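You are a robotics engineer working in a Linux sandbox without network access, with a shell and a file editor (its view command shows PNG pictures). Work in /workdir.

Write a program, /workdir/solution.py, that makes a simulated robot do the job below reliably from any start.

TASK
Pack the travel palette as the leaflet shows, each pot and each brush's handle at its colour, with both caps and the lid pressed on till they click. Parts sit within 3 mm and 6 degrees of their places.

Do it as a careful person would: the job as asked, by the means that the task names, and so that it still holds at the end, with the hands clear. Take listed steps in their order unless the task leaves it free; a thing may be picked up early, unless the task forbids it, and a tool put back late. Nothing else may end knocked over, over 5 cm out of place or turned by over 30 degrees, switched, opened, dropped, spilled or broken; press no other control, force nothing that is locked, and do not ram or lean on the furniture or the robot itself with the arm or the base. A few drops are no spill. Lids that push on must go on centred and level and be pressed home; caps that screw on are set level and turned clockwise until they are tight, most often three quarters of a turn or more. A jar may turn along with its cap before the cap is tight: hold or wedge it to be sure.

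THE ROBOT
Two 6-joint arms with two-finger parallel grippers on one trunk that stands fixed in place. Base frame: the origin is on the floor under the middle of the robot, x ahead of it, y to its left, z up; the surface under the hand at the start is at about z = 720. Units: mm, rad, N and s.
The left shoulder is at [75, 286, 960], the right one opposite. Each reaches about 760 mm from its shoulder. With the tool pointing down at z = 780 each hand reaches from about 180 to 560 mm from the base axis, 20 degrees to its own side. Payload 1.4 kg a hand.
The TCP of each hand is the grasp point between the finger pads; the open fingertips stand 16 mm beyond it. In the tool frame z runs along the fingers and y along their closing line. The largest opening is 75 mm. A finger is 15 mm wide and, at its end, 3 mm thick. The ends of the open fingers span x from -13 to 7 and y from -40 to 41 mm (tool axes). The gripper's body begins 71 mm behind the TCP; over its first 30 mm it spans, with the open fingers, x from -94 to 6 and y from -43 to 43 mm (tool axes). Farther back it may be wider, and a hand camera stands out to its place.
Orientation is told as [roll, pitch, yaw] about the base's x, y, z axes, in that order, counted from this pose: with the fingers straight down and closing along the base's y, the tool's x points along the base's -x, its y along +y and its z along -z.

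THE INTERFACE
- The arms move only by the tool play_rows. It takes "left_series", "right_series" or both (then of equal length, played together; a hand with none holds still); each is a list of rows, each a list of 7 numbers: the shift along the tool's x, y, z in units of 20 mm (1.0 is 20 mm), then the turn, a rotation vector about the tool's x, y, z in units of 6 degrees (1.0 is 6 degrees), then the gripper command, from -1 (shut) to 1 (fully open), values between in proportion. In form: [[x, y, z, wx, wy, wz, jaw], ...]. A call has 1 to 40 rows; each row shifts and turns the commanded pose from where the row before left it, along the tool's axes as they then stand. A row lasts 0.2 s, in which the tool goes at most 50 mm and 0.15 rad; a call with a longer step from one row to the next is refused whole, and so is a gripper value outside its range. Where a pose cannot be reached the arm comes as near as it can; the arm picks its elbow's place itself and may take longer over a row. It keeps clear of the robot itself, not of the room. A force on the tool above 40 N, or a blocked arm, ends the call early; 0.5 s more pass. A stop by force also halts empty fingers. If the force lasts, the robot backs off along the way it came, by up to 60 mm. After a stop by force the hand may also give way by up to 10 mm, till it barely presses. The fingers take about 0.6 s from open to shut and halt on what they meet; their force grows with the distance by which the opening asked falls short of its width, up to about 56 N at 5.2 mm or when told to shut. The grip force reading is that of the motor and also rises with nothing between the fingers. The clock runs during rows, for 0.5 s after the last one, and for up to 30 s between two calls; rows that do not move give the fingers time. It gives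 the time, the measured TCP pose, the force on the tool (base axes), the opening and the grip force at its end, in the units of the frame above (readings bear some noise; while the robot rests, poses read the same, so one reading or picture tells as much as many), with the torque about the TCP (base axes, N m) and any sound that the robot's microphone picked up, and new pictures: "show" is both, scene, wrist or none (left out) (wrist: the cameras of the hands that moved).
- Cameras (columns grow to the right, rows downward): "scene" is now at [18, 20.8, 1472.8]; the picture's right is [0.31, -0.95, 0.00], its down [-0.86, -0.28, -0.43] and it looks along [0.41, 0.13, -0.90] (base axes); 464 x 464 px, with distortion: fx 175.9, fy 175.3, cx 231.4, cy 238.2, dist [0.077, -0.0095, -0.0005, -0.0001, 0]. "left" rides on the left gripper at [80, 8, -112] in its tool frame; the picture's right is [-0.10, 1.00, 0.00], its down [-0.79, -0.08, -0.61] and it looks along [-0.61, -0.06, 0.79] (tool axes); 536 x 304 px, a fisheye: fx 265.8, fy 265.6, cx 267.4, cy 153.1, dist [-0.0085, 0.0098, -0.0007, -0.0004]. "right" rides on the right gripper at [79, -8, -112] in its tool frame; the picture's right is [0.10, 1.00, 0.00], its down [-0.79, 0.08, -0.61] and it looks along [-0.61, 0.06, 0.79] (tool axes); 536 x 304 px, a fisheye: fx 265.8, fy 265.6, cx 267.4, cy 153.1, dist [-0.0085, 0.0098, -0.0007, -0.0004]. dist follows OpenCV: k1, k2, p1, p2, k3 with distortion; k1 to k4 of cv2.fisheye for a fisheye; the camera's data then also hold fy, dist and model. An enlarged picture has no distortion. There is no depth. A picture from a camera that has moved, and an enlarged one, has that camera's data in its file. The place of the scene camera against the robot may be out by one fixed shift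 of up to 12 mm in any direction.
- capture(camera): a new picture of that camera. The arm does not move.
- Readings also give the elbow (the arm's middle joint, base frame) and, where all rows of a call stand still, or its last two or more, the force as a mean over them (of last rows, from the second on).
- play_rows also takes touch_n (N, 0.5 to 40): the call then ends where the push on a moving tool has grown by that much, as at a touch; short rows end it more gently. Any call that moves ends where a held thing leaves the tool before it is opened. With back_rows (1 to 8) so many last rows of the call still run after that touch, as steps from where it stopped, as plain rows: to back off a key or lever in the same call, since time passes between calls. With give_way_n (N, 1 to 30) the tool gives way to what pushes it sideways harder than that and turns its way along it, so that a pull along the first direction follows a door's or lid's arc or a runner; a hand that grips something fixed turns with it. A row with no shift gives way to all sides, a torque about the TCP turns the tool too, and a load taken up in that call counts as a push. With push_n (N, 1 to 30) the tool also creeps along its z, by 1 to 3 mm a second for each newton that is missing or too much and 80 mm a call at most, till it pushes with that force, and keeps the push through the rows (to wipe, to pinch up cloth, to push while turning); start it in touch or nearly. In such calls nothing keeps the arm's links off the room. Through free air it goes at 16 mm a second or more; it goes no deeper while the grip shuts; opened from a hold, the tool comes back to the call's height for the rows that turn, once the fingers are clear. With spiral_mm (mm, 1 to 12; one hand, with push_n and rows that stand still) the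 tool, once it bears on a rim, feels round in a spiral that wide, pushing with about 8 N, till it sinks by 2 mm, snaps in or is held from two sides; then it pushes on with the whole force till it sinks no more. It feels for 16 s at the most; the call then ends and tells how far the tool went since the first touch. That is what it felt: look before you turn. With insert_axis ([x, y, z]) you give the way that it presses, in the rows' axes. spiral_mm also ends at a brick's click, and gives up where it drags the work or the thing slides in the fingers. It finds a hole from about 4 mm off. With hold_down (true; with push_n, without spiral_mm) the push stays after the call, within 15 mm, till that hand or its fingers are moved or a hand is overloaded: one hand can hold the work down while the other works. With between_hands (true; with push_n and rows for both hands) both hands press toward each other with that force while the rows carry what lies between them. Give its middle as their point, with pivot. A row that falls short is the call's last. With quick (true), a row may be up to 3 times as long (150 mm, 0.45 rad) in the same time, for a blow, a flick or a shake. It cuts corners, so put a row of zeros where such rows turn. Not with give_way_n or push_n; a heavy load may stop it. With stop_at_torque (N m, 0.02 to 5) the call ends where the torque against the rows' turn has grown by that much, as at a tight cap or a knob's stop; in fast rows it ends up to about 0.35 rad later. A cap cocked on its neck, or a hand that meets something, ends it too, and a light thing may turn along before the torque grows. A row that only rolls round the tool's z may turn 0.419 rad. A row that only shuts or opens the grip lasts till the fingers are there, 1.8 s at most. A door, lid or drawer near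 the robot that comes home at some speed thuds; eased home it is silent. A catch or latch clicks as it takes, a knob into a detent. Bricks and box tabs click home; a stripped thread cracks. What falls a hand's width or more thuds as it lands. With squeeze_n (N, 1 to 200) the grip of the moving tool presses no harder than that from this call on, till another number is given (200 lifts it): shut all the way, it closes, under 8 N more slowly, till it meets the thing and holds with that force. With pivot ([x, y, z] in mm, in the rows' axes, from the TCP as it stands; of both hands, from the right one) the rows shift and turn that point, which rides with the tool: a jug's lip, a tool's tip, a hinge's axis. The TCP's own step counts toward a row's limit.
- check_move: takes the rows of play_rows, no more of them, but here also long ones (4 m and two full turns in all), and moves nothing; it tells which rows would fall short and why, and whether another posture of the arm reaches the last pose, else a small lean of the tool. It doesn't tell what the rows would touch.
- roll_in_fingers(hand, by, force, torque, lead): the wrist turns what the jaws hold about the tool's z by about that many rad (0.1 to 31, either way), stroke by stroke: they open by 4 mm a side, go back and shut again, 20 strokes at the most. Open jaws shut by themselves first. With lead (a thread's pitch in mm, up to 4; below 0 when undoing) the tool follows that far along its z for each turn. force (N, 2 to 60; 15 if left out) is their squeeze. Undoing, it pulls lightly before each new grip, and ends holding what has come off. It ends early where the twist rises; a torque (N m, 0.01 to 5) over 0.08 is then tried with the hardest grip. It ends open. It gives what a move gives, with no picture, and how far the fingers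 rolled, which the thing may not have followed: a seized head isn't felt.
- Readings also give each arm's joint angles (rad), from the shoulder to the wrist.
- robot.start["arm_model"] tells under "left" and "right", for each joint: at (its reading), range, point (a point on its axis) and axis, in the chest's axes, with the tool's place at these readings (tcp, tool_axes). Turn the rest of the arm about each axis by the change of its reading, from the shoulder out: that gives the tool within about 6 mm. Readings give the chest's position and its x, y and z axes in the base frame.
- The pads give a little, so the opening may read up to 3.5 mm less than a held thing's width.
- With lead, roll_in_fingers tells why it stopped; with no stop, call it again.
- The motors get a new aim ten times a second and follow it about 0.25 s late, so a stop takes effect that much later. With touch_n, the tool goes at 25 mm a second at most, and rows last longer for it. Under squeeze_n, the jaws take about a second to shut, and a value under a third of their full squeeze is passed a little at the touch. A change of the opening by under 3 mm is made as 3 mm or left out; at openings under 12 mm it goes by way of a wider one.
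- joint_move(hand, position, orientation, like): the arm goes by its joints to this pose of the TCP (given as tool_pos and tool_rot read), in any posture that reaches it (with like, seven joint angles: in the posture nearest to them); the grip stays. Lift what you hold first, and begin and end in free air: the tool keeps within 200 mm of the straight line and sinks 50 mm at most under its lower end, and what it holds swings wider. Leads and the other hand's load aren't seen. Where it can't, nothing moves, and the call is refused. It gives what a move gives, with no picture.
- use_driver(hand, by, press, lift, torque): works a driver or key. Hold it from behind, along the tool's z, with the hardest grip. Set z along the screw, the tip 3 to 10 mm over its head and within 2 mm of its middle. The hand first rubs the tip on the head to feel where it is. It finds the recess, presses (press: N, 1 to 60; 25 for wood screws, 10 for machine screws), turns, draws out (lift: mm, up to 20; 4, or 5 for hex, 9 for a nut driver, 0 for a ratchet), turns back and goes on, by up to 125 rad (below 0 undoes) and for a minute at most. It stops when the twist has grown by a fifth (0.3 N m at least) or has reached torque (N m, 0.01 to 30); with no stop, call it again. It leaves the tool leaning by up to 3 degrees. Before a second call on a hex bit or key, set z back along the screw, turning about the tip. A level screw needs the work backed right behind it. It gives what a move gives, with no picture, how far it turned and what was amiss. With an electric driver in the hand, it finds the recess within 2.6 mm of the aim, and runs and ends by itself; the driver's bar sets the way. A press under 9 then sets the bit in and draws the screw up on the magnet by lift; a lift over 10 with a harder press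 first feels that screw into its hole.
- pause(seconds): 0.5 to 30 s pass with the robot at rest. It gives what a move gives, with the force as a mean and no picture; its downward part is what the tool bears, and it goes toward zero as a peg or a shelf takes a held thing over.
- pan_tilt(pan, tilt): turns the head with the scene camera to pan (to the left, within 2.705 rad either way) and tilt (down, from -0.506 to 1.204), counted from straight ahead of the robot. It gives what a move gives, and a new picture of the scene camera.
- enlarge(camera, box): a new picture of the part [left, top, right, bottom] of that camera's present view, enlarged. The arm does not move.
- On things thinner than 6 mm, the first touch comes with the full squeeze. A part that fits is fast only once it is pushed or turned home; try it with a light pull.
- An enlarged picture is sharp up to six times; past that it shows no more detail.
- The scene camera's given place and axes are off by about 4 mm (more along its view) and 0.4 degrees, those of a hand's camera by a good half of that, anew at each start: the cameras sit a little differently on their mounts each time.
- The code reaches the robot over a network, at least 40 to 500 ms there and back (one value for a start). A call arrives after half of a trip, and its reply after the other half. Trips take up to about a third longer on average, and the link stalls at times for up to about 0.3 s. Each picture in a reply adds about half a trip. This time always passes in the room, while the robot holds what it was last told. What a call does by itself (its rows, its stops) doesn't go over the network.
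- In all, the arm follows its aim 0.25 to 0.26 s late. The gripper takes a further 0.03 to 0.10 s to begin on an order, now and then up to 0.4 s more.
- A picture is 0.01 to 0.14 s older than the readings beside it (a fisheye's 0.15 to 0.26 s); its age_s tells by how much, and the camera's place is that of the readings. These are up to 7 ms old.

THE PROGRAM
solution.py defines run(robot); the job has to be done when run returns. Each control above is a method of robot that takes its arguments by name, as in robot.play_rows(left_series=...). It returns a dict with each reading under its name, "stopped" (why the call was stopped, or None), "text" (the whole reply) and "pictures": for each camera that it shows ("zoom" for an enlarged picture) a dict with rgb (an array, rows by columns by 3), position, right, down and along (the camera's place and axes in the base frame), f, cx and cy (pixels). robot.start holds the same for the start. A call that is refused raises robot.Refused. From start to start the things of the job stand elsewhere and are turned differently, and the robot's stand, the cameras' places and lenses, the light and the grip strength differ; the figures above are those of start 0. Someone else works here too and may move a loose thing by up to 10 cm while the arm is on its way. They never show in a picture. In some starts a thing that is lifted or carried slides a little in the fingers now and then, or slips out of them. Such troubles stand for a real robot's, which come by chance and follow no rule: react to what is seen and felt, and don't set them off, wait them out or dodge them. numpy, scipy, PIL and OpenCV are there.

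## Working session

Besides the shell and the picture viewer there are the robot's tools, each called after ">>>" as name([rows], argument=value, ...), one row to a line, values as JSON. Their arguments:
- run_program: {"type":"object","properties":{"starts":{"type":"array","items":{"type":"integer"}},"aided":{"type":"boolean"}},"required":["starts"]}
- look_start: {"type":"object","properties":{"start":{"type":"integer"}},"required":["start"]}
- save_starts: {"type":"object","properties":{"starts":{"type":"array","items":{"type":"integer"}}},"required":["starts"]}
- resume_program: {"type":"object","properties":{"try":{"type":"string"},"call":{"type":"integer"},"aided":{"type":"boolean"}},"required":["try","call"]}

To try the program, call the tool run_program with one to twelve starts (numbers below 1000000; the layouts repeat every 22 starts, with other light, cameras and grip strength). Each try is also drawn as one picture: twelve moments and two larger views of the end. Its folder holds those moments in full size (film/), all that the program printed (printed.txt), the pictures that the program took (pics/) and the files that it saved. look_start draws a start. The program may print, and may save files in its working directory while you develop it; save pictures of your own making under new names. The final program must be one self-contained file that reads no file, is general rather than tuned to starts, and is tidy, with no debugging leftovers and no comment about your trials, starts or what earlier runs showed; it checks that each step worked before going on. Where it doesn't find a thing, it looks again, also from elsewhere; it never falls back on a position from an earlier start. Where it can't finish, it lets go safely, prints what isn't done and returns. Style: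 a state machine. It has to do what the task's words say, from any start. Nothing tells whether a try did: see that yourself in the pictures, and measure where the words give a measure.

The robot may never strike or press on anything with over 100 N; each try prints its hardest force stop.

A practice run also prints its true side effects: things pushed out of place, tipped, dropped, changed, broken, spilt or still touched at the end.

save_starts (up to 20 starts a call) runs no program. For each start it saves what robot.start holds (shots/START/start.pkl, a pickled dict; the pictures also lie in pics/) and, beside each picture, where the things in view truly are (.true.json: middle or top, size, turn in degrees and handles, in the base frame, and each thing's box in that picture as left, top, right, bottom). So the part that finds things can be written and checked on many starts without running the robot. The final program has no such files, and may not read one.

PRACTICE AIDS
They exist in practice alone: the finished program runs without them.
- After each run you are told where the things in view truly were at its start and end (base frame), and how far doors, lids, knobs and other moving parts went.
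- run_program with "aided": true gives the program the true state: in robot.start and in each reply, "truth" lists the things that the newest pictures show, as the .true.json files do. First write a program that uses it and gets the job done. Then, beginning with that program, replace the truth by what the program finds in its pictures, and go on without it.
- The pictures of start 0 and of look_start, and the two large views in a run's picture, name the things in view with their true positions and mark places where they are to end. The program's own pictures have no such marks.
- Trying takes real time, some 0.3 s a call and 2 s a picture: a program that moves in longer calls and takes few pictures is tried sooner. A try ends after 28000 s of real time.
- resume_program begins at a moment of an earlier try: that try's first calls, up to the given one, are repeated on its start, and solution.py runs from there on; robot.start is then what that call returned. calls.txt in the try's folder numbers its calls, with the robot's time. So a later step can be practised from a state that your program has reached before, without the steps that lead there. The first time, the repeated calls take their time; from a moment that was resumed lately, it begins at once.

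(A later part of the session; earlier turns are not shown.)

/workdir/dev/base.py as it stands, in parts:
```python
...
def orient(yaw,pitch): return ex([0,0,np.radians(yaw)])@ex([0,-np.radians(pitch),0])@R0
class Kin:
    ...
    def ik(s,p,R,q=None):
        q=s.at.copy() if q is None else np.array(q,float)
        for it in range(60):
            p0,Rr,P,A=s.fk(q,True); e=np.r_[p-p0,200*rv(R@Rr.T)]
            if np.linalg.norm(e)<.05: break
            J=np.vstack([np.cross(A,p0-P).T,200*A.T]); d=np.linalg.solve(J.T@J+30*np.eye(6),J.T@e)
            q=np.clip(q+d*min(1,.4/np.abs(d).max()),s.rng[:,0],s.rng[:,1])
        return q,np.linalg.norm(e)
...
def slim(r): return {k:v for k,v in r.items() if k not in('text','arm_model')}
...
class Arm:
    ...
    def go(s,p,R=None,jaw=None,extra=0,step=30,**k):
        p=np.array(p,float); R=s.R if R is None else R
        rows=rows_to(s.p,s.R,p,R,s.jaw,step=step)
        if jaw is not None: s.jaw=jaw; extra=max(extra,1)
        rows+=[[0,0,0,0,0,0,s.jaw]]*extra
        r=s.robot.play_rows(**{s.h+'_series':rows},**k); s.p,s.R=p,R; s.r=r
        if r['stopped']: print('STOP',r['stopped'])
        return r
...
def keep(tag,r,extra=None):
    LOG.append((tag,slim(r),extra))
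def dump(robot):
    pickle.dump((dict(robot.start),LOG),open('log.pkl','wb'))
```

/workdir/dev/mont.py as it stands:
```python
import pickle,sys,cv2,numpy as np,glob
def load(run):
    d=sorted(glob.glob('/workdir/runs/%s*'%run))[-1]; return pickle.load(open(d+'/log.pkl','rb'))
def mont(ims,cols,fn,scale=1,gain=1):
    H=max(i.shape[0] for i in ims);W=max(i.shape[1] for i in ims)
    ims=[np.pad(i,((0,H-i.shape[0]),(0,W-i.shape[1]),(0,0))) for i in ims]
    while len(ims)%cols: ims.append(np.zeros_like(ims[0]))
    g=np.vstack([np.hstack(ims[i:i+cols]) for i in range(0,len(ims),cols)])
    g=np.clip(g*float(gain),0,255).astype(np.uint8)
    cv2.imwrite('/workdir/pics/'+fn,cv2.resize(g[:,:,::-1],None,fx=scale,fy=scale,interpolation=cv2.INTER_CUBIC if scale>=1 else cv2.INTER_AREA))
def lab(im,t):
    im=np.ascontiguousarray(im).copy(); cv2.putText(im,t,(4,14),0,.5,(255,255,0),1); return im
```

View /workdir/pics/m1.png

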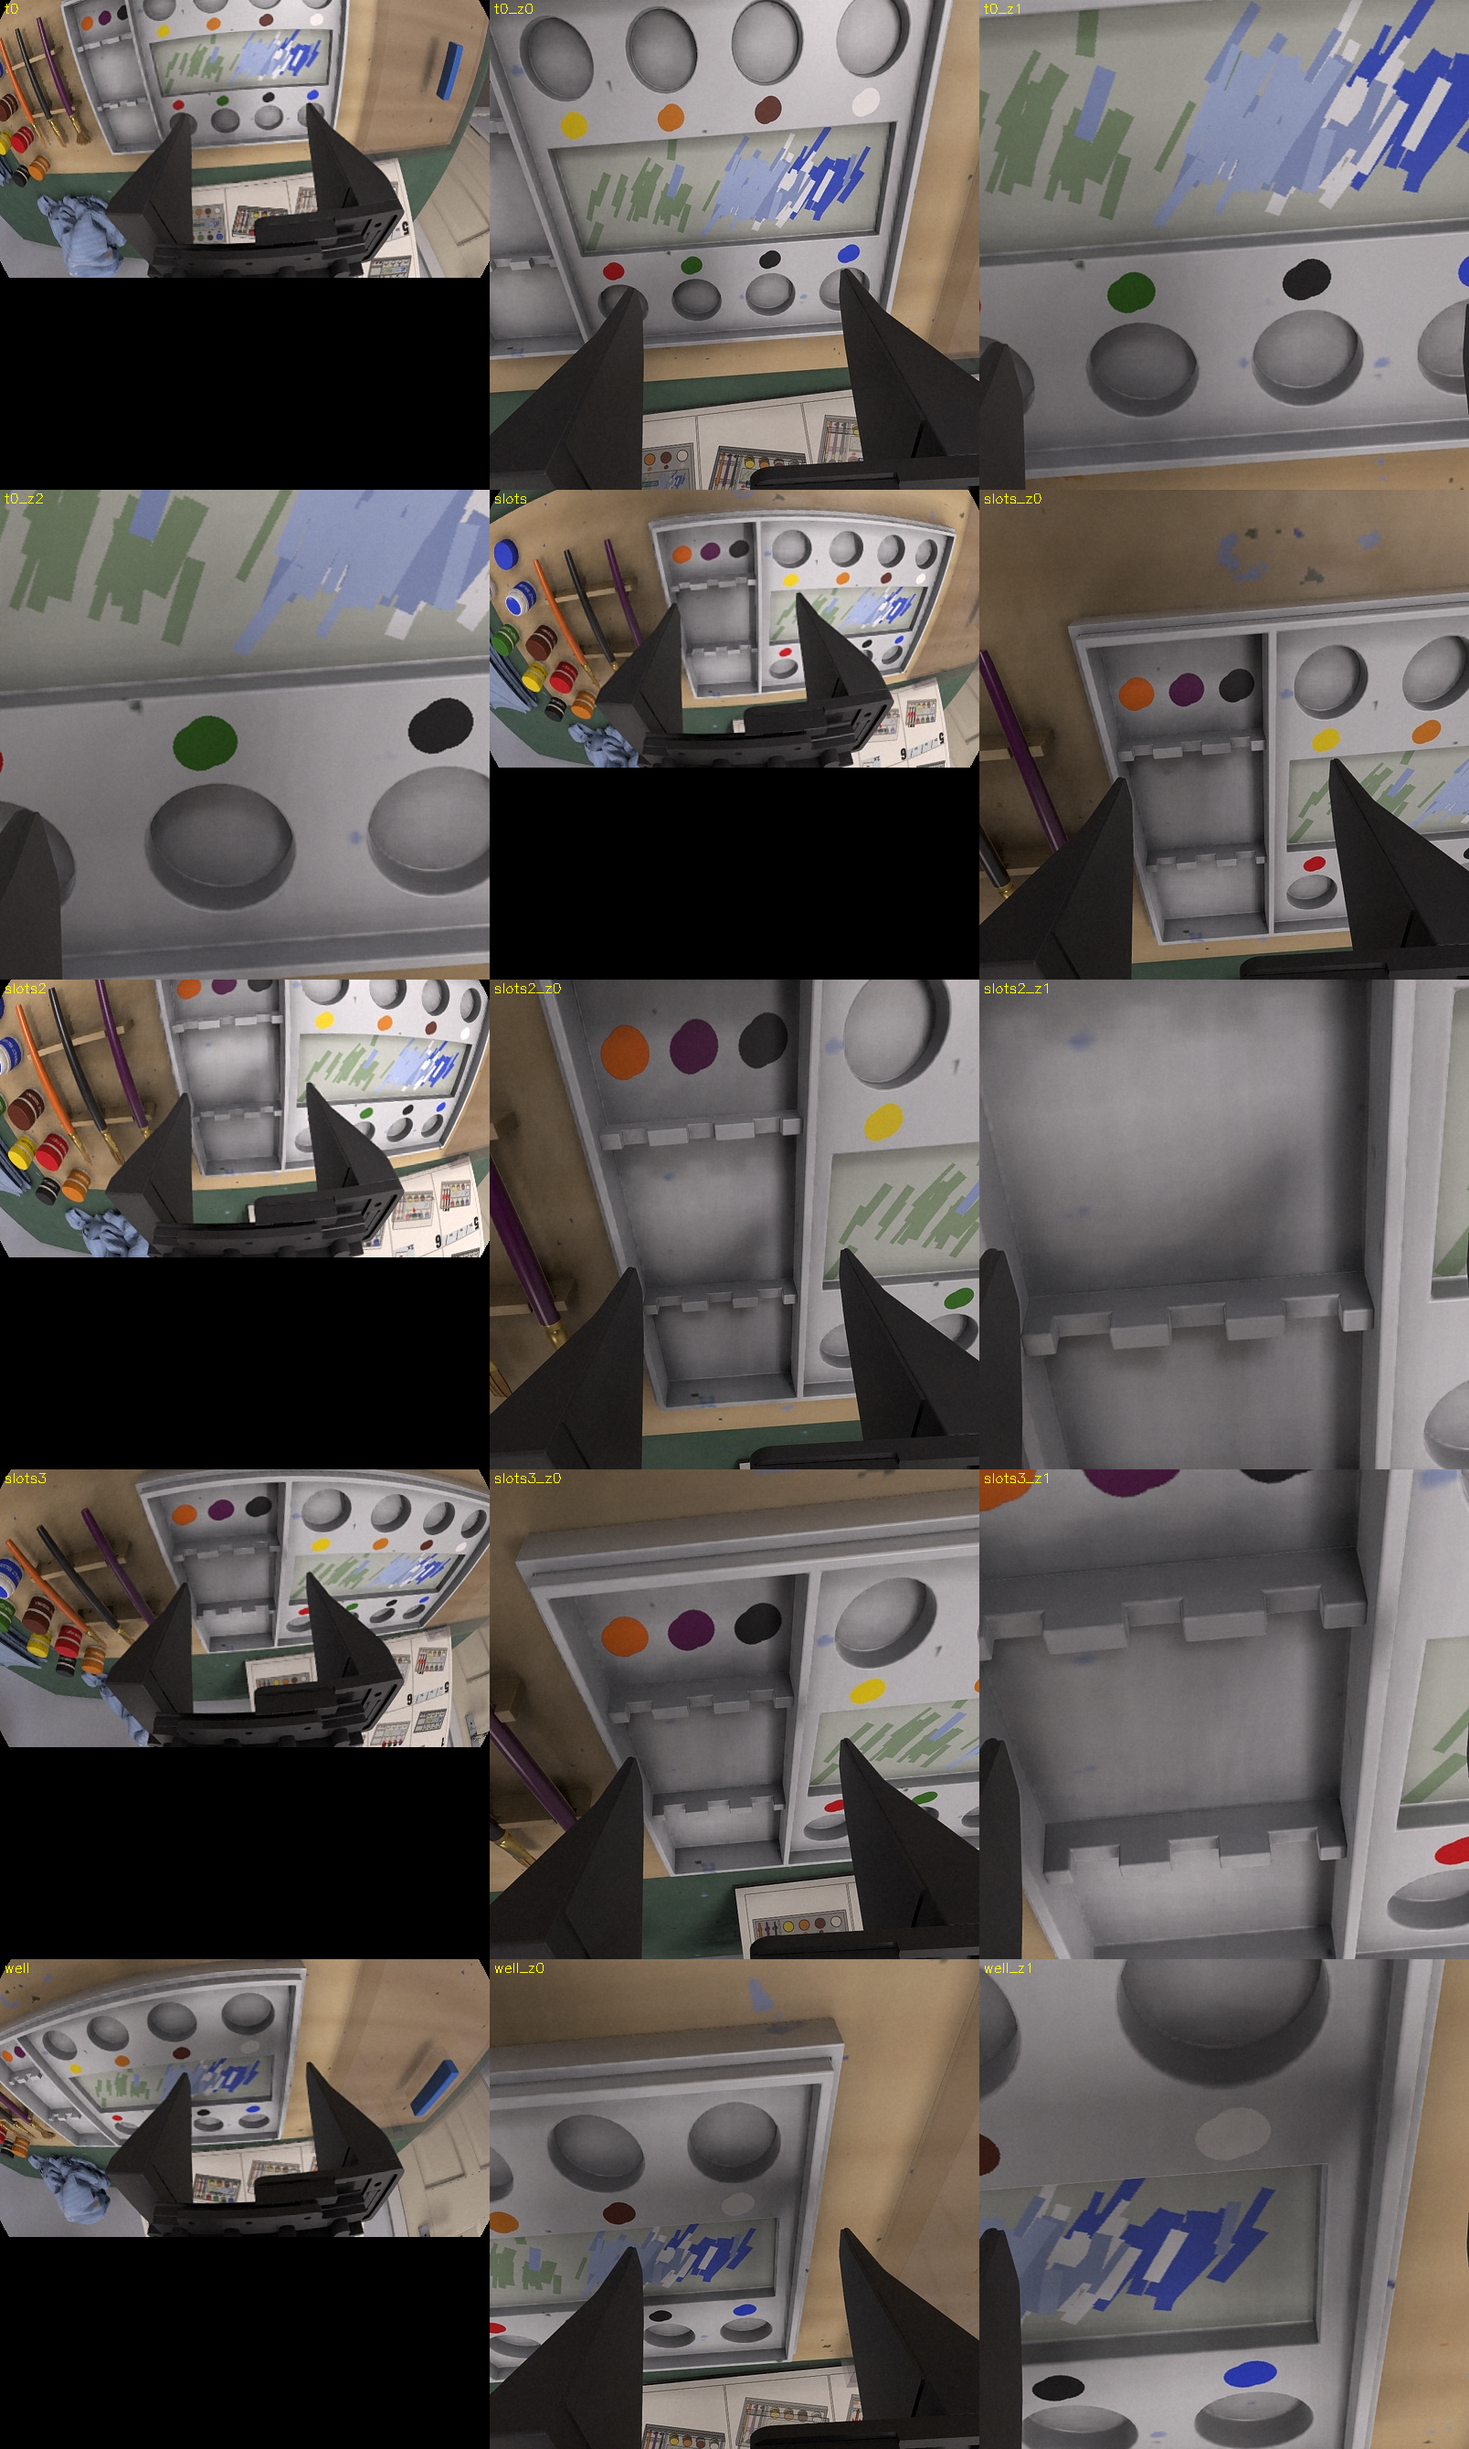

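```bash
cd /workdir/dev; python3 -c "
from mont import *
st,L=load('006')
D={t:lab(list(r['pictures'].values())[0]['rgb'],t) for t,r,e in L}
mont([D[k] for k in 'corner_z0 lid_z0 lid2_z0 pots2_z0 caps_z0 brush2_z0 shut_z0 other_z0 scenez'.split()],3,'m2.png',gain=1.3)
"
```

```text
(no output)
```

View /workdir/pics/m2.png

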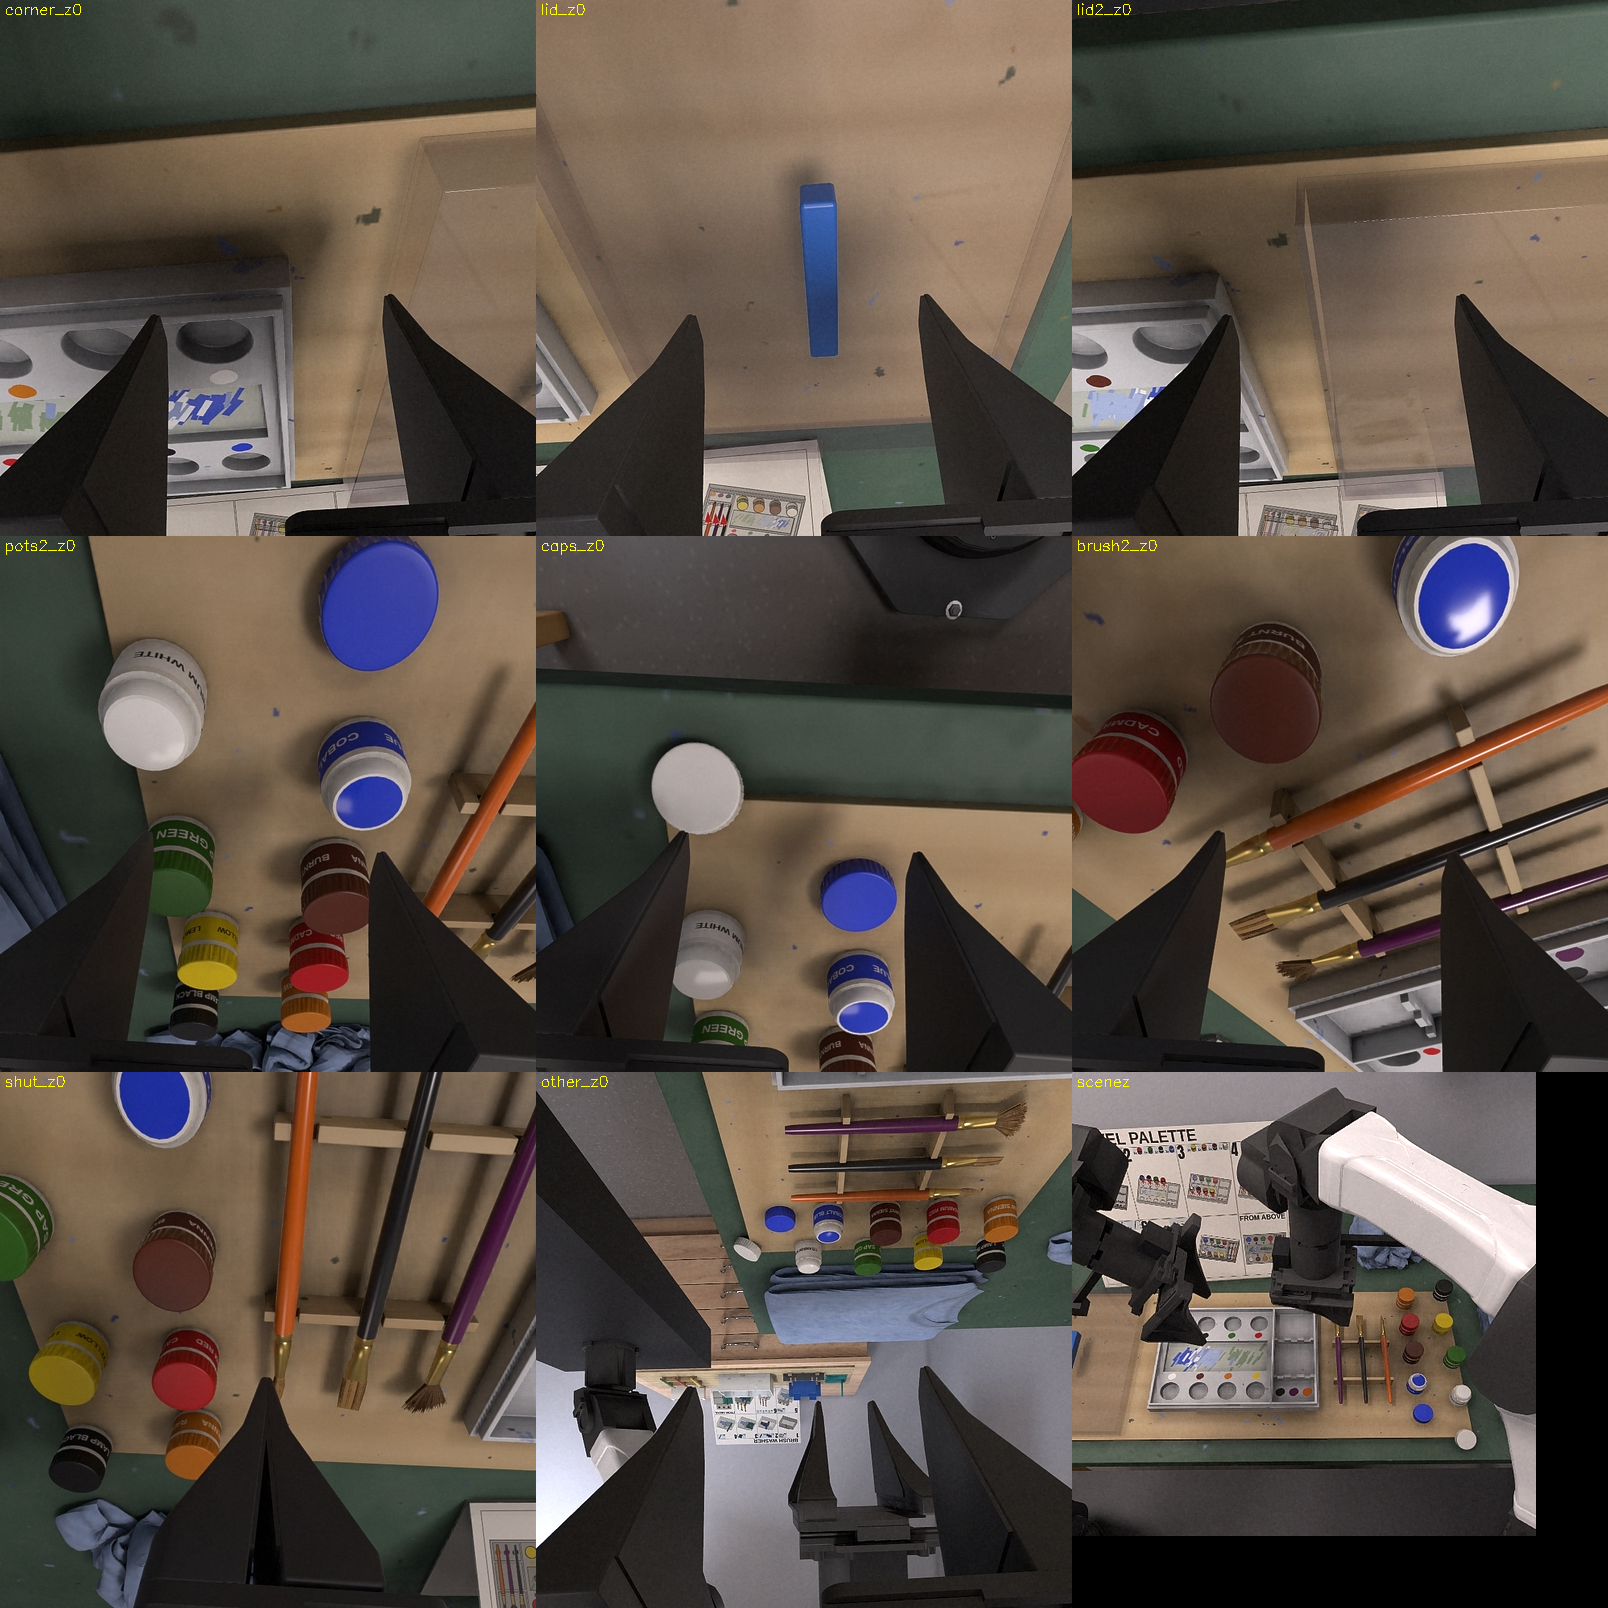

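```bash
cd /workdir/dev; cat > cam.py <<'E'
import numpy as np, cv2
from scipy.spatial.transform import Rotation as Rot
np.set_printoptions(precision=2,suppress=True,linewidth=200)
def ex(w): return Rot.from_rotvec(w).as_matrix()
def rv(R): return Rot.from_matrix(R).as_rotvec()
class Cam:
    def __init__(s,p,off=(0,0,0)):
        s.rgb=p['rgb']; s.p=np.array(p['position'],float)-off
        U,_,V=np.linalg.svd(np.array([p['right'],p['down'],p['along']]).T); s.R=U@V
        s.f=np.array([p['f'],p.get('fy',p['f'])]); s.c=np.array([p['cx'],p['cy']]); s.model=p.get('model'); s.dist=p.get('dist')
    def img(s,v):
        z=np.maximum(v[...,2:],1e-3); a=v[...,:2]/z; r=np.linalg.norm(a,axis=-1,keepdims=True)+1e-12
        if s.model=='fisheye':
            t=np.arctan(r); k=s.dist; a=a/r*t*(1+k[0]*t**2+k[1]*t**4+k[2]*t**6+k[3]*t**8)
        elif s.model=='radial':
            k=s.dist; x,y=a[...,:1],a[...,1:]; r2=r*r
            a=a*(1+k[0]*r2+k[1]*r2**2+k[4]*r2**3)+np.concatenate([2*k[2]*x*y+k[3]*(r2+2*x*x),k[2]*(r2+2*y*y)+2*k[3]*x*y],-1)
        return a*s.f+s.c
    def proj(s,X): return s.img((np.asarray(X,float)-s.p)@s.R)
    def ray(s,uv):
        a=(np.asarray(uv,float)-s.c)/s.f
        if s.model=='fisheye':
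            r=np.linalg.norm(a,axis=-1,keepdims=True)+1e-12; t=r.copy(); k=s.dist
            for i in range(6): t=r/(1+k[0]*t**2+k[1]*t**4+k[2]*t**6+k[3]*t**8)
            a=a/r*np.tan(t)
        return np.concatenate([a,np.ones_like(a[...,:1])],-1)@s.R.T
    def hit(s,uv,z):
        d=s.ray(uv); return s.p+d*((z-s.p[2])/d[...,2:])
def rectify(c,x0,x1,y0,y1,z,k):
    X,Y=np.meshgrid(np.arange(x1,x0,-1/k),np.arange(y1,y0,-1/k),indexing='ij')
    uv=c.proj(np.stack([X,Y,0*X+z],-1)).astype(np.float32)
    return cv2.remap(c.rgb,uv[...,0],uv[...,1],cv2.INTER_CUBIC)
E
python3 -c "
from cam import *
import pickle
c=Cam(pickle.load(open('../runs/004_start0/z_tray.pkl','rb')),(465,180,0))
im=np.clip(rectify(c,-130,130,-180,180,745,4)*1.5,0,255).astype(np.uint8)
for x in range(-120,121,20): cv2.line(im,(0,(130-x)*4),(14,(130-x)*4),(255,255,0)); cv2.putText(im,str(x),(16,(130-x)*4+4),0,.45,(255,255,0))
for y in range(-160,161,20): cv2.line(im,((180-y)*4,0),((180-y)*4,14),(255,255,0)); cv2.putText(im,str(y),((180-y)*4-12,28),0,.45,(255,255,0))
cv2.imwrite('../pics/r.png',im[:,:,::-1])
"
```

```text
(no output)
```

View /workdir/pics/r.png

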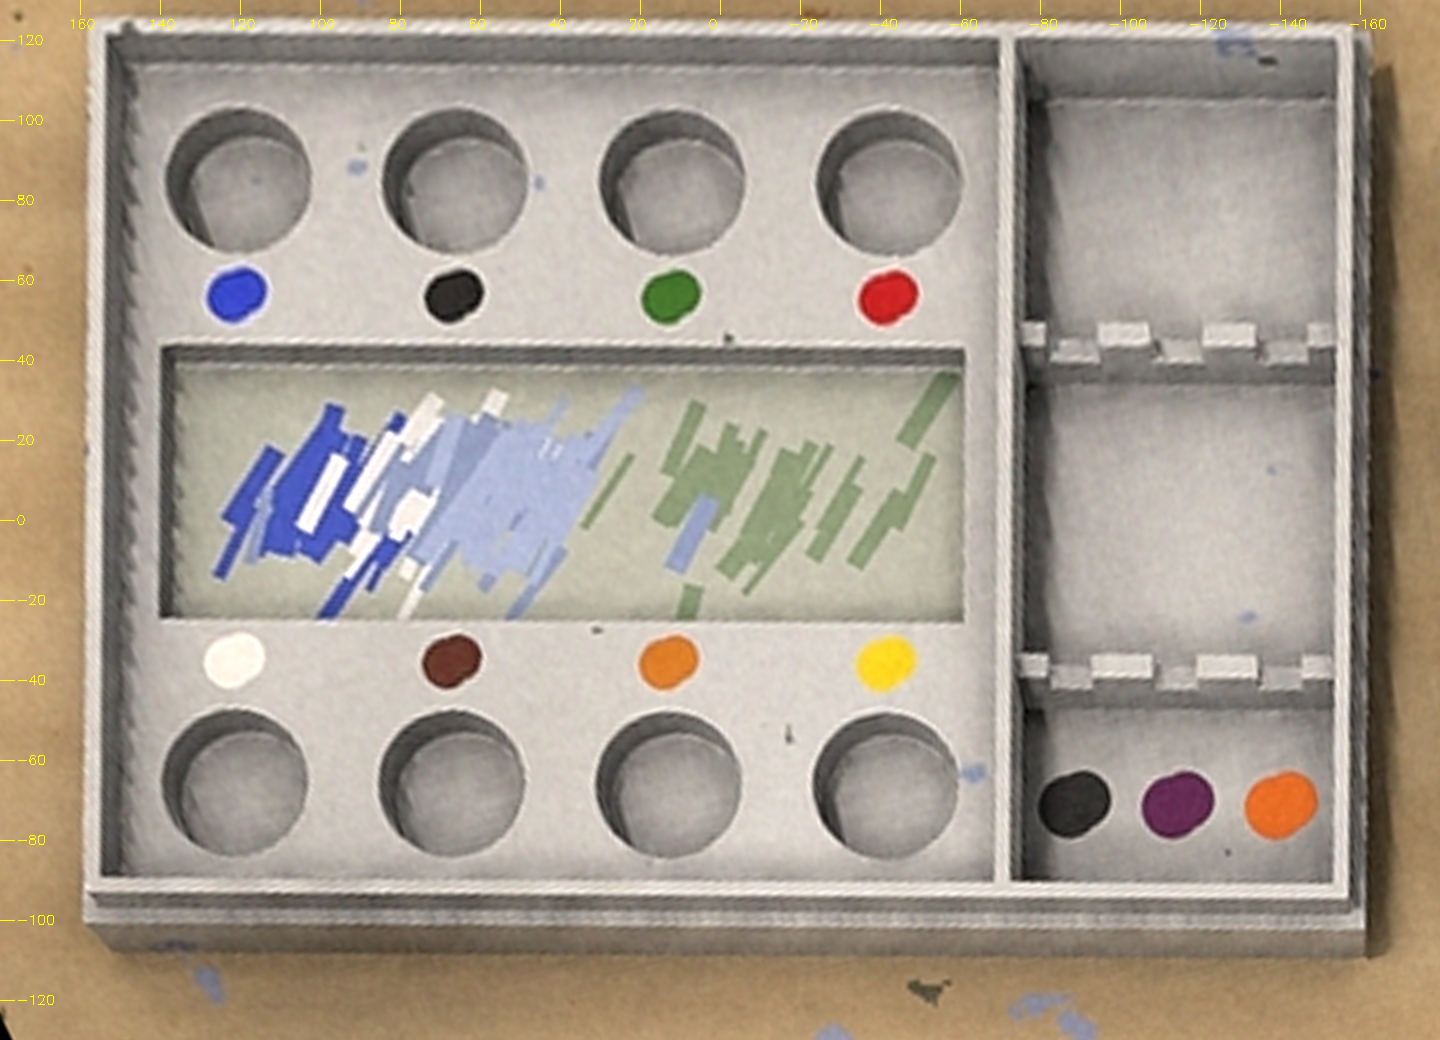

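```bash
cd /workdir/dev && cat > e3.py <<'E'
def run(robot):
    s=robot.start; T={t['name']:t for t in s['truth']}
    c=np.array(T['sable brush']['centre'])+[7,291,0]; c[2]=0
    c[:2]=np.round((c[:2]-[15,30])/50)*50+[15,30]
    L=Arm(robot,'left'); Rr=Arm(robot,'right'); rng=np.random.default_rng(1)
    def shot(a,tag):
        z=robot.enlarge(camera=a.h,box=[100,20,436,200]); z.pop('truth',None); keep(tag,z,(slim(a.r),c,a.p,a.R))
    Rr.go([200,-480,1000])
    for a,n in((L,36),(Rr,22)):
        k=0;q=None;tries=0
        while k<n and tries<3000:
            tries+=1
            p=c+[rng.uniform(-80,90),rng.uniform(-130,130) if a is L else rng.uniform(-160,20),rng.uniform(805,880)]
            R=orient(rng.uniform(-60,60) if k%2 else rng.uniform(-15,15),rng.uniform(-5,30))
            q,e=a.K.ik(p,R)
            if e>.5 or q[2]>2.6: continue
            a.go(p,R); shot(a,a.h); k+=1
            if k%4==0:
                for d in([4,0,0],[-4,0,0],[0,4,0],[0,-4,0]):
                    a.go(a.p+d); shot(a,a.h+'_s')
        a.go(a.p+[0,0,80]); a.go([200,480 if a is L else -480,1000],orient(0,0))
    r=robot.pan_tilt(pan=float(np.arctan2(c[1],c[0])),tilt=1.0); keep('scene',r,(None,c))
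    keep('scenez',robot.enlarge(camera='scene',box=[180,190,280,290]),(None,c))
    dump(robot)
E
cat base.py e3.py > ../solution.py
```

```text
(no output)
```

>>> run_program(starts=[2,5,13], aided=true)

```text
start 2: the program ran to its end; ended at 178 s after 235 calls; force stops 0; side effects: none; picture: runs/007_start2/film.png
truly, at the start (base frame, mm): cobalt blue pot middle [350.0, -215.0, 745.0], turned -90.0 degrees; lamp black pot middle [566.0, -297.0, 747.0], turned -17.0 degrees; sap green pot middle [404.0, -294.0, 747.0], turned -44.0 degrees; cadmium red pot middle [480.0, -215.0, 747.0], turned -90.0 degrees; titanium white pot middle [326.0, -294.0, 745.0], turned -57.0 degrees; burnt sienna pot middle [415.0, -215.0, 747.0], turned -90.0 degrees; raw sienna pot middle [545.0, -215.0, 747.0], turned -90.0 degrees; lemon yellow pot middle [480.0, -282.0, 747.0], turned -90.0 degrees; short flat brush middle [408.0, -116.0, 749.0], turned -90.0 degrees; fan blender brush middle [407.0, -69.0, 749.0], turned -90.0 degrees; sable brush middle [408.0, -161.0, 749.0], turned -90.0 degrees; blue pot cap middle [294.0, -222.0, 735.0], turned 16.0 degrees; white pot cap middle [245.0, -293.0, 733.0], turned 123.0 degrees; travel palette lid middle [415.0, 445.0, 753.0], turned 0.0 degrees; palette tray middle [415.0, 130.0, 742.0], turned -90.0 degrees; palette board middle [415.0, 130.0, 735.0], turned -90.0 degrees
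truly, at the end (base frame, mm): cobalt blue pot middle [350.0, -215.0, 745.0], turned -90.0 degrees; lamp black pot middle [566.0, -297.0, 747.0], turned -17.0 degrees; sap green pot middle [404.0, -294.0, 747.0], turned -44.0 degrees; cadmium red pot middle [480.0, -215.0, 747.0], turned -90.0 degrees; titanium white pot middle [326.0, -294.0, 745.0], turned -57.0 degrees; burnt sienna pot middle [415.0, -215.0, 747.0], turned -90.0 degrees; raw sienna pot middle [545.0, -215.0, 747.0], turned -90.0 degrees; lemon yellow pot middle [480.0, -282.0, 747.0], turned -90.0 degrees; short flat brush middle [408.0, -116.0, 749.0], turned -90.0 degrees; fan blender brush middle [407.0, -69.0, 749.0], turned -90.0 degrees; sable brush middle [408.0, -161.0, 749.0], turned -90.0 degrees; blue pot cap middle [294.0, -222.0, 735.0], turned 16.0 degrees; white pot cap middle [245.0, -293.0, 733.0], turned 123.0 degrees; travel palette lid middle [415.0, 445.0, 753.0], turned 0.0 degrees; folded blue t-shirt middle [434.0, -514.0, 749.0], turned -89.0 degrees; folded blue t-shirt middle [451.0, -509.0, 729.0], turned -91.0 degrees

start 5: the program ran to its end; ended at 183 s after 235 calls; force stops 0; side effects: none; picture: runs/007_start5/film.png
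truly, at the start (base frame, mm): cobalt blue pot middle [347.0, -278.0, 745.0], turned 93.0 degrees; lamp black pot middle [626.0, -354.0, 737.0], turned 84.0 degrees; sap green pot middle [415.0, -332.0, 747.0], turned -90.0 degrees; cadmium red pot middle [480.0, -265.0, 747.0], turned -90.0 degrees; titanium white pot middle [350.0, -332.0, 745.0], turned -90.0 degrees; burnt sienna pot middle [415.0, -265.0, 747.0], turned -90.0 degrees; raw sienna pot middle [617.0, -264.0, 738.0], turned -120.0 degrees; lemon yellow pot middle [480.0, -332.0, 747.0], turned -90.0 degrees; short flat brush middle [408.0, -166.0, 749.0], turned -90.0 degrees; fan blender brush middle [407.0, -119.0, 749.0], turned -90.0 degrees; sable brush middle [408.0, -211.0, 749.0], turned -90.0 degrees; blue pot cap middle [266.0, -242.0, 735.0], turned 147.0 degrees; white pot cap middle [285.0, -332.0, 735.0], turned -90.0 degrees; travel palette lid middle [415.0, 395.0, 753.0], turned 0.0 degrees; palette tray middle [415.0, 80.0, 742.0], turned -90.0 degrees; palette board middle [415.0, 80.0, 735.0], turned -90.0 degrees
truly, at the end (base frame, mm): cobalt blue pot middle [347.0, -278.0, 745.0], turned 93.0 degrees; lamp black pot middle [626.0, -354.0, 737.0], turned 84.0 degrees; sap green pot middle [415.0, -332.0, 747.0], turned -90.0 degrees; cadmium red pot middle [480.0, -265.0, 747.0], turned -90.0 degrees; titanium white pot middle [350.0, -332.0, 745.0], turned -90.0 degrees; burnt sienna pot middle [415.0, -265.0, 747.0], turned -90.0 degrees; raw sienna pot middle [617.0, -264.0, 738.0], turned -120.0 degrees; lemon yellow pot middle [480.0, -332.0, 747.0], turned -90.0 degrees; short flat brush middle [408.0, -166.0, 749.0], turned -90.0 degrees; fan blender brush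 middle [407.0, -119.0, 749.0], turned -90.0 degrees; sable brush middle [408.0, -211.0, 749.0], turned -90.0 degrees; blue pot cap middle [266.0, -242.0, 735.0], turned 147.0 degrees; white pot cap middle [285.0, -332.0, 735.0], turned -90.0 degrees; travel palette lid middle [415.0, 395.0, 753.0], turned 0.0 degrees; folded blue t-shirt middle [434.0, -564.0, 749.0], turned -89.0 degrees; folded blue t-shirt middle [451.0, -559.0, 729.0], turned -91.0 degrees

start 13: the program ran to its end; ended at 277 s after 235 calls; force stops 0; side effects: none; picture: runs/007_start13/film.png
truly, at the start (base frame, mm): cobalt blue pot middle [350.0, -265.0, 745.0], turned -90.0 degrees; lamp black pot middle [534.0, -335.0, 747.0], turned 95.0 degrees; sap green pot middle [415.0, -332.0, 747.0], turned -90.0 degrees; cadmium red pot middle [480.0, -265.0, 747.0], turned -90.0 degrees; titanium white pot middle [350.0, -332.0, 745.0], turned -90.0 degrees; burnt sienna pot middle [415.0, -265.0, 747.0], turned -90.0 degrees; raw sienna pot middle [543.0, -252.0, 747.0], turned -91.0 degrees; lemon yellow pot middle [480.0, -332.0, 747.0], turned -90.0 degrees; short flat brush middle [408.0, -166.0, 749.0], turned -90.0 degrees; fan blender brush middle [407.0, -119.0, 749.0], turned -90.0 degrees; sable brush middle [408.0, -211.0, 749.0], turned -90.0 degrees; blue pot cap middle [285.0, -265.0, 735.0], turned -90.0 degrees; white pot cap middle [285.0, -332.0, 735.0], turned -90.0 degrees; travel palette lid middle [415.0, 395.0, 753.0], turned 0.0 degrees; palette tray middle [415.0, 80.0, 742.0], turned -90.0 degrees; palette board middle [415.0, 80.0, 735.0], turned -90.0 degrees
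truly, at the end (base frame, mm): cobalt blue pot middle [350.0, -265.0, 745.0], turned -90.0 degrees; lamp black pot middle [534.0, -335.0, 747.0], turned 95.0 degrees; sap green pot middle [415.0, -332.0, 747.0], turned -90.0 degrees; cadmium red pot middle [480.0, -265.0, 747.0], turned -90.0 degrees; titanium white pot middle [350.0, -332.0, 745.0], turned -90.0 degrees; burnt sienna pot middle [415.0, -265.0, 747.0], turned -90.0 degrees; raw sienna pot middle [543.0, -252.0, 747.0], turned -91.0 degrees; lemon yellow pot middle [480.0, -332.0, 747.0], turned -90.0 degrees; short flat brush middle [408.0, -166.0, 749.0], turned -90.0 degrees; fan blender brush middle [407.0, -119.0, 749.0], turned -90.0 degrees; sable brush middle [408.0, -211.0, 749.0], turned -90.0 degrees; blue pot cap middle [285.0, -265.0, 735.0], turned -90.0 degrees; white pot cap middle [285.0, -332.0, 735.0], turned -90.0 degrees; travel palette lid middle [415.0, 395.0, 753.0], turned 0.0 degrees; folded blue t-shirt middle [434.0, -564.0, 749.0], turned -89.0 degrees; folded blue t-shirt middle [451.0, -559.0, 729.0], turned -91.0 degrees
```

```bash
cd /workdir/runs; ls; cat 00[789]*/printed.txt | cut -c1-200 | head; du -sh *; df -h /workdir | tail -1
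```

```text
002_start1
004_start0
005_start0
006_start2
007_start13
007_start2
007_start5
796K	002_start1
15M	004_start0
3.4M	005_start0
47M	006_start2
139M	007_start13
146M	007_start2
143M	007_start5
/dev/vda        252G  1.9G   80G   3% /
```

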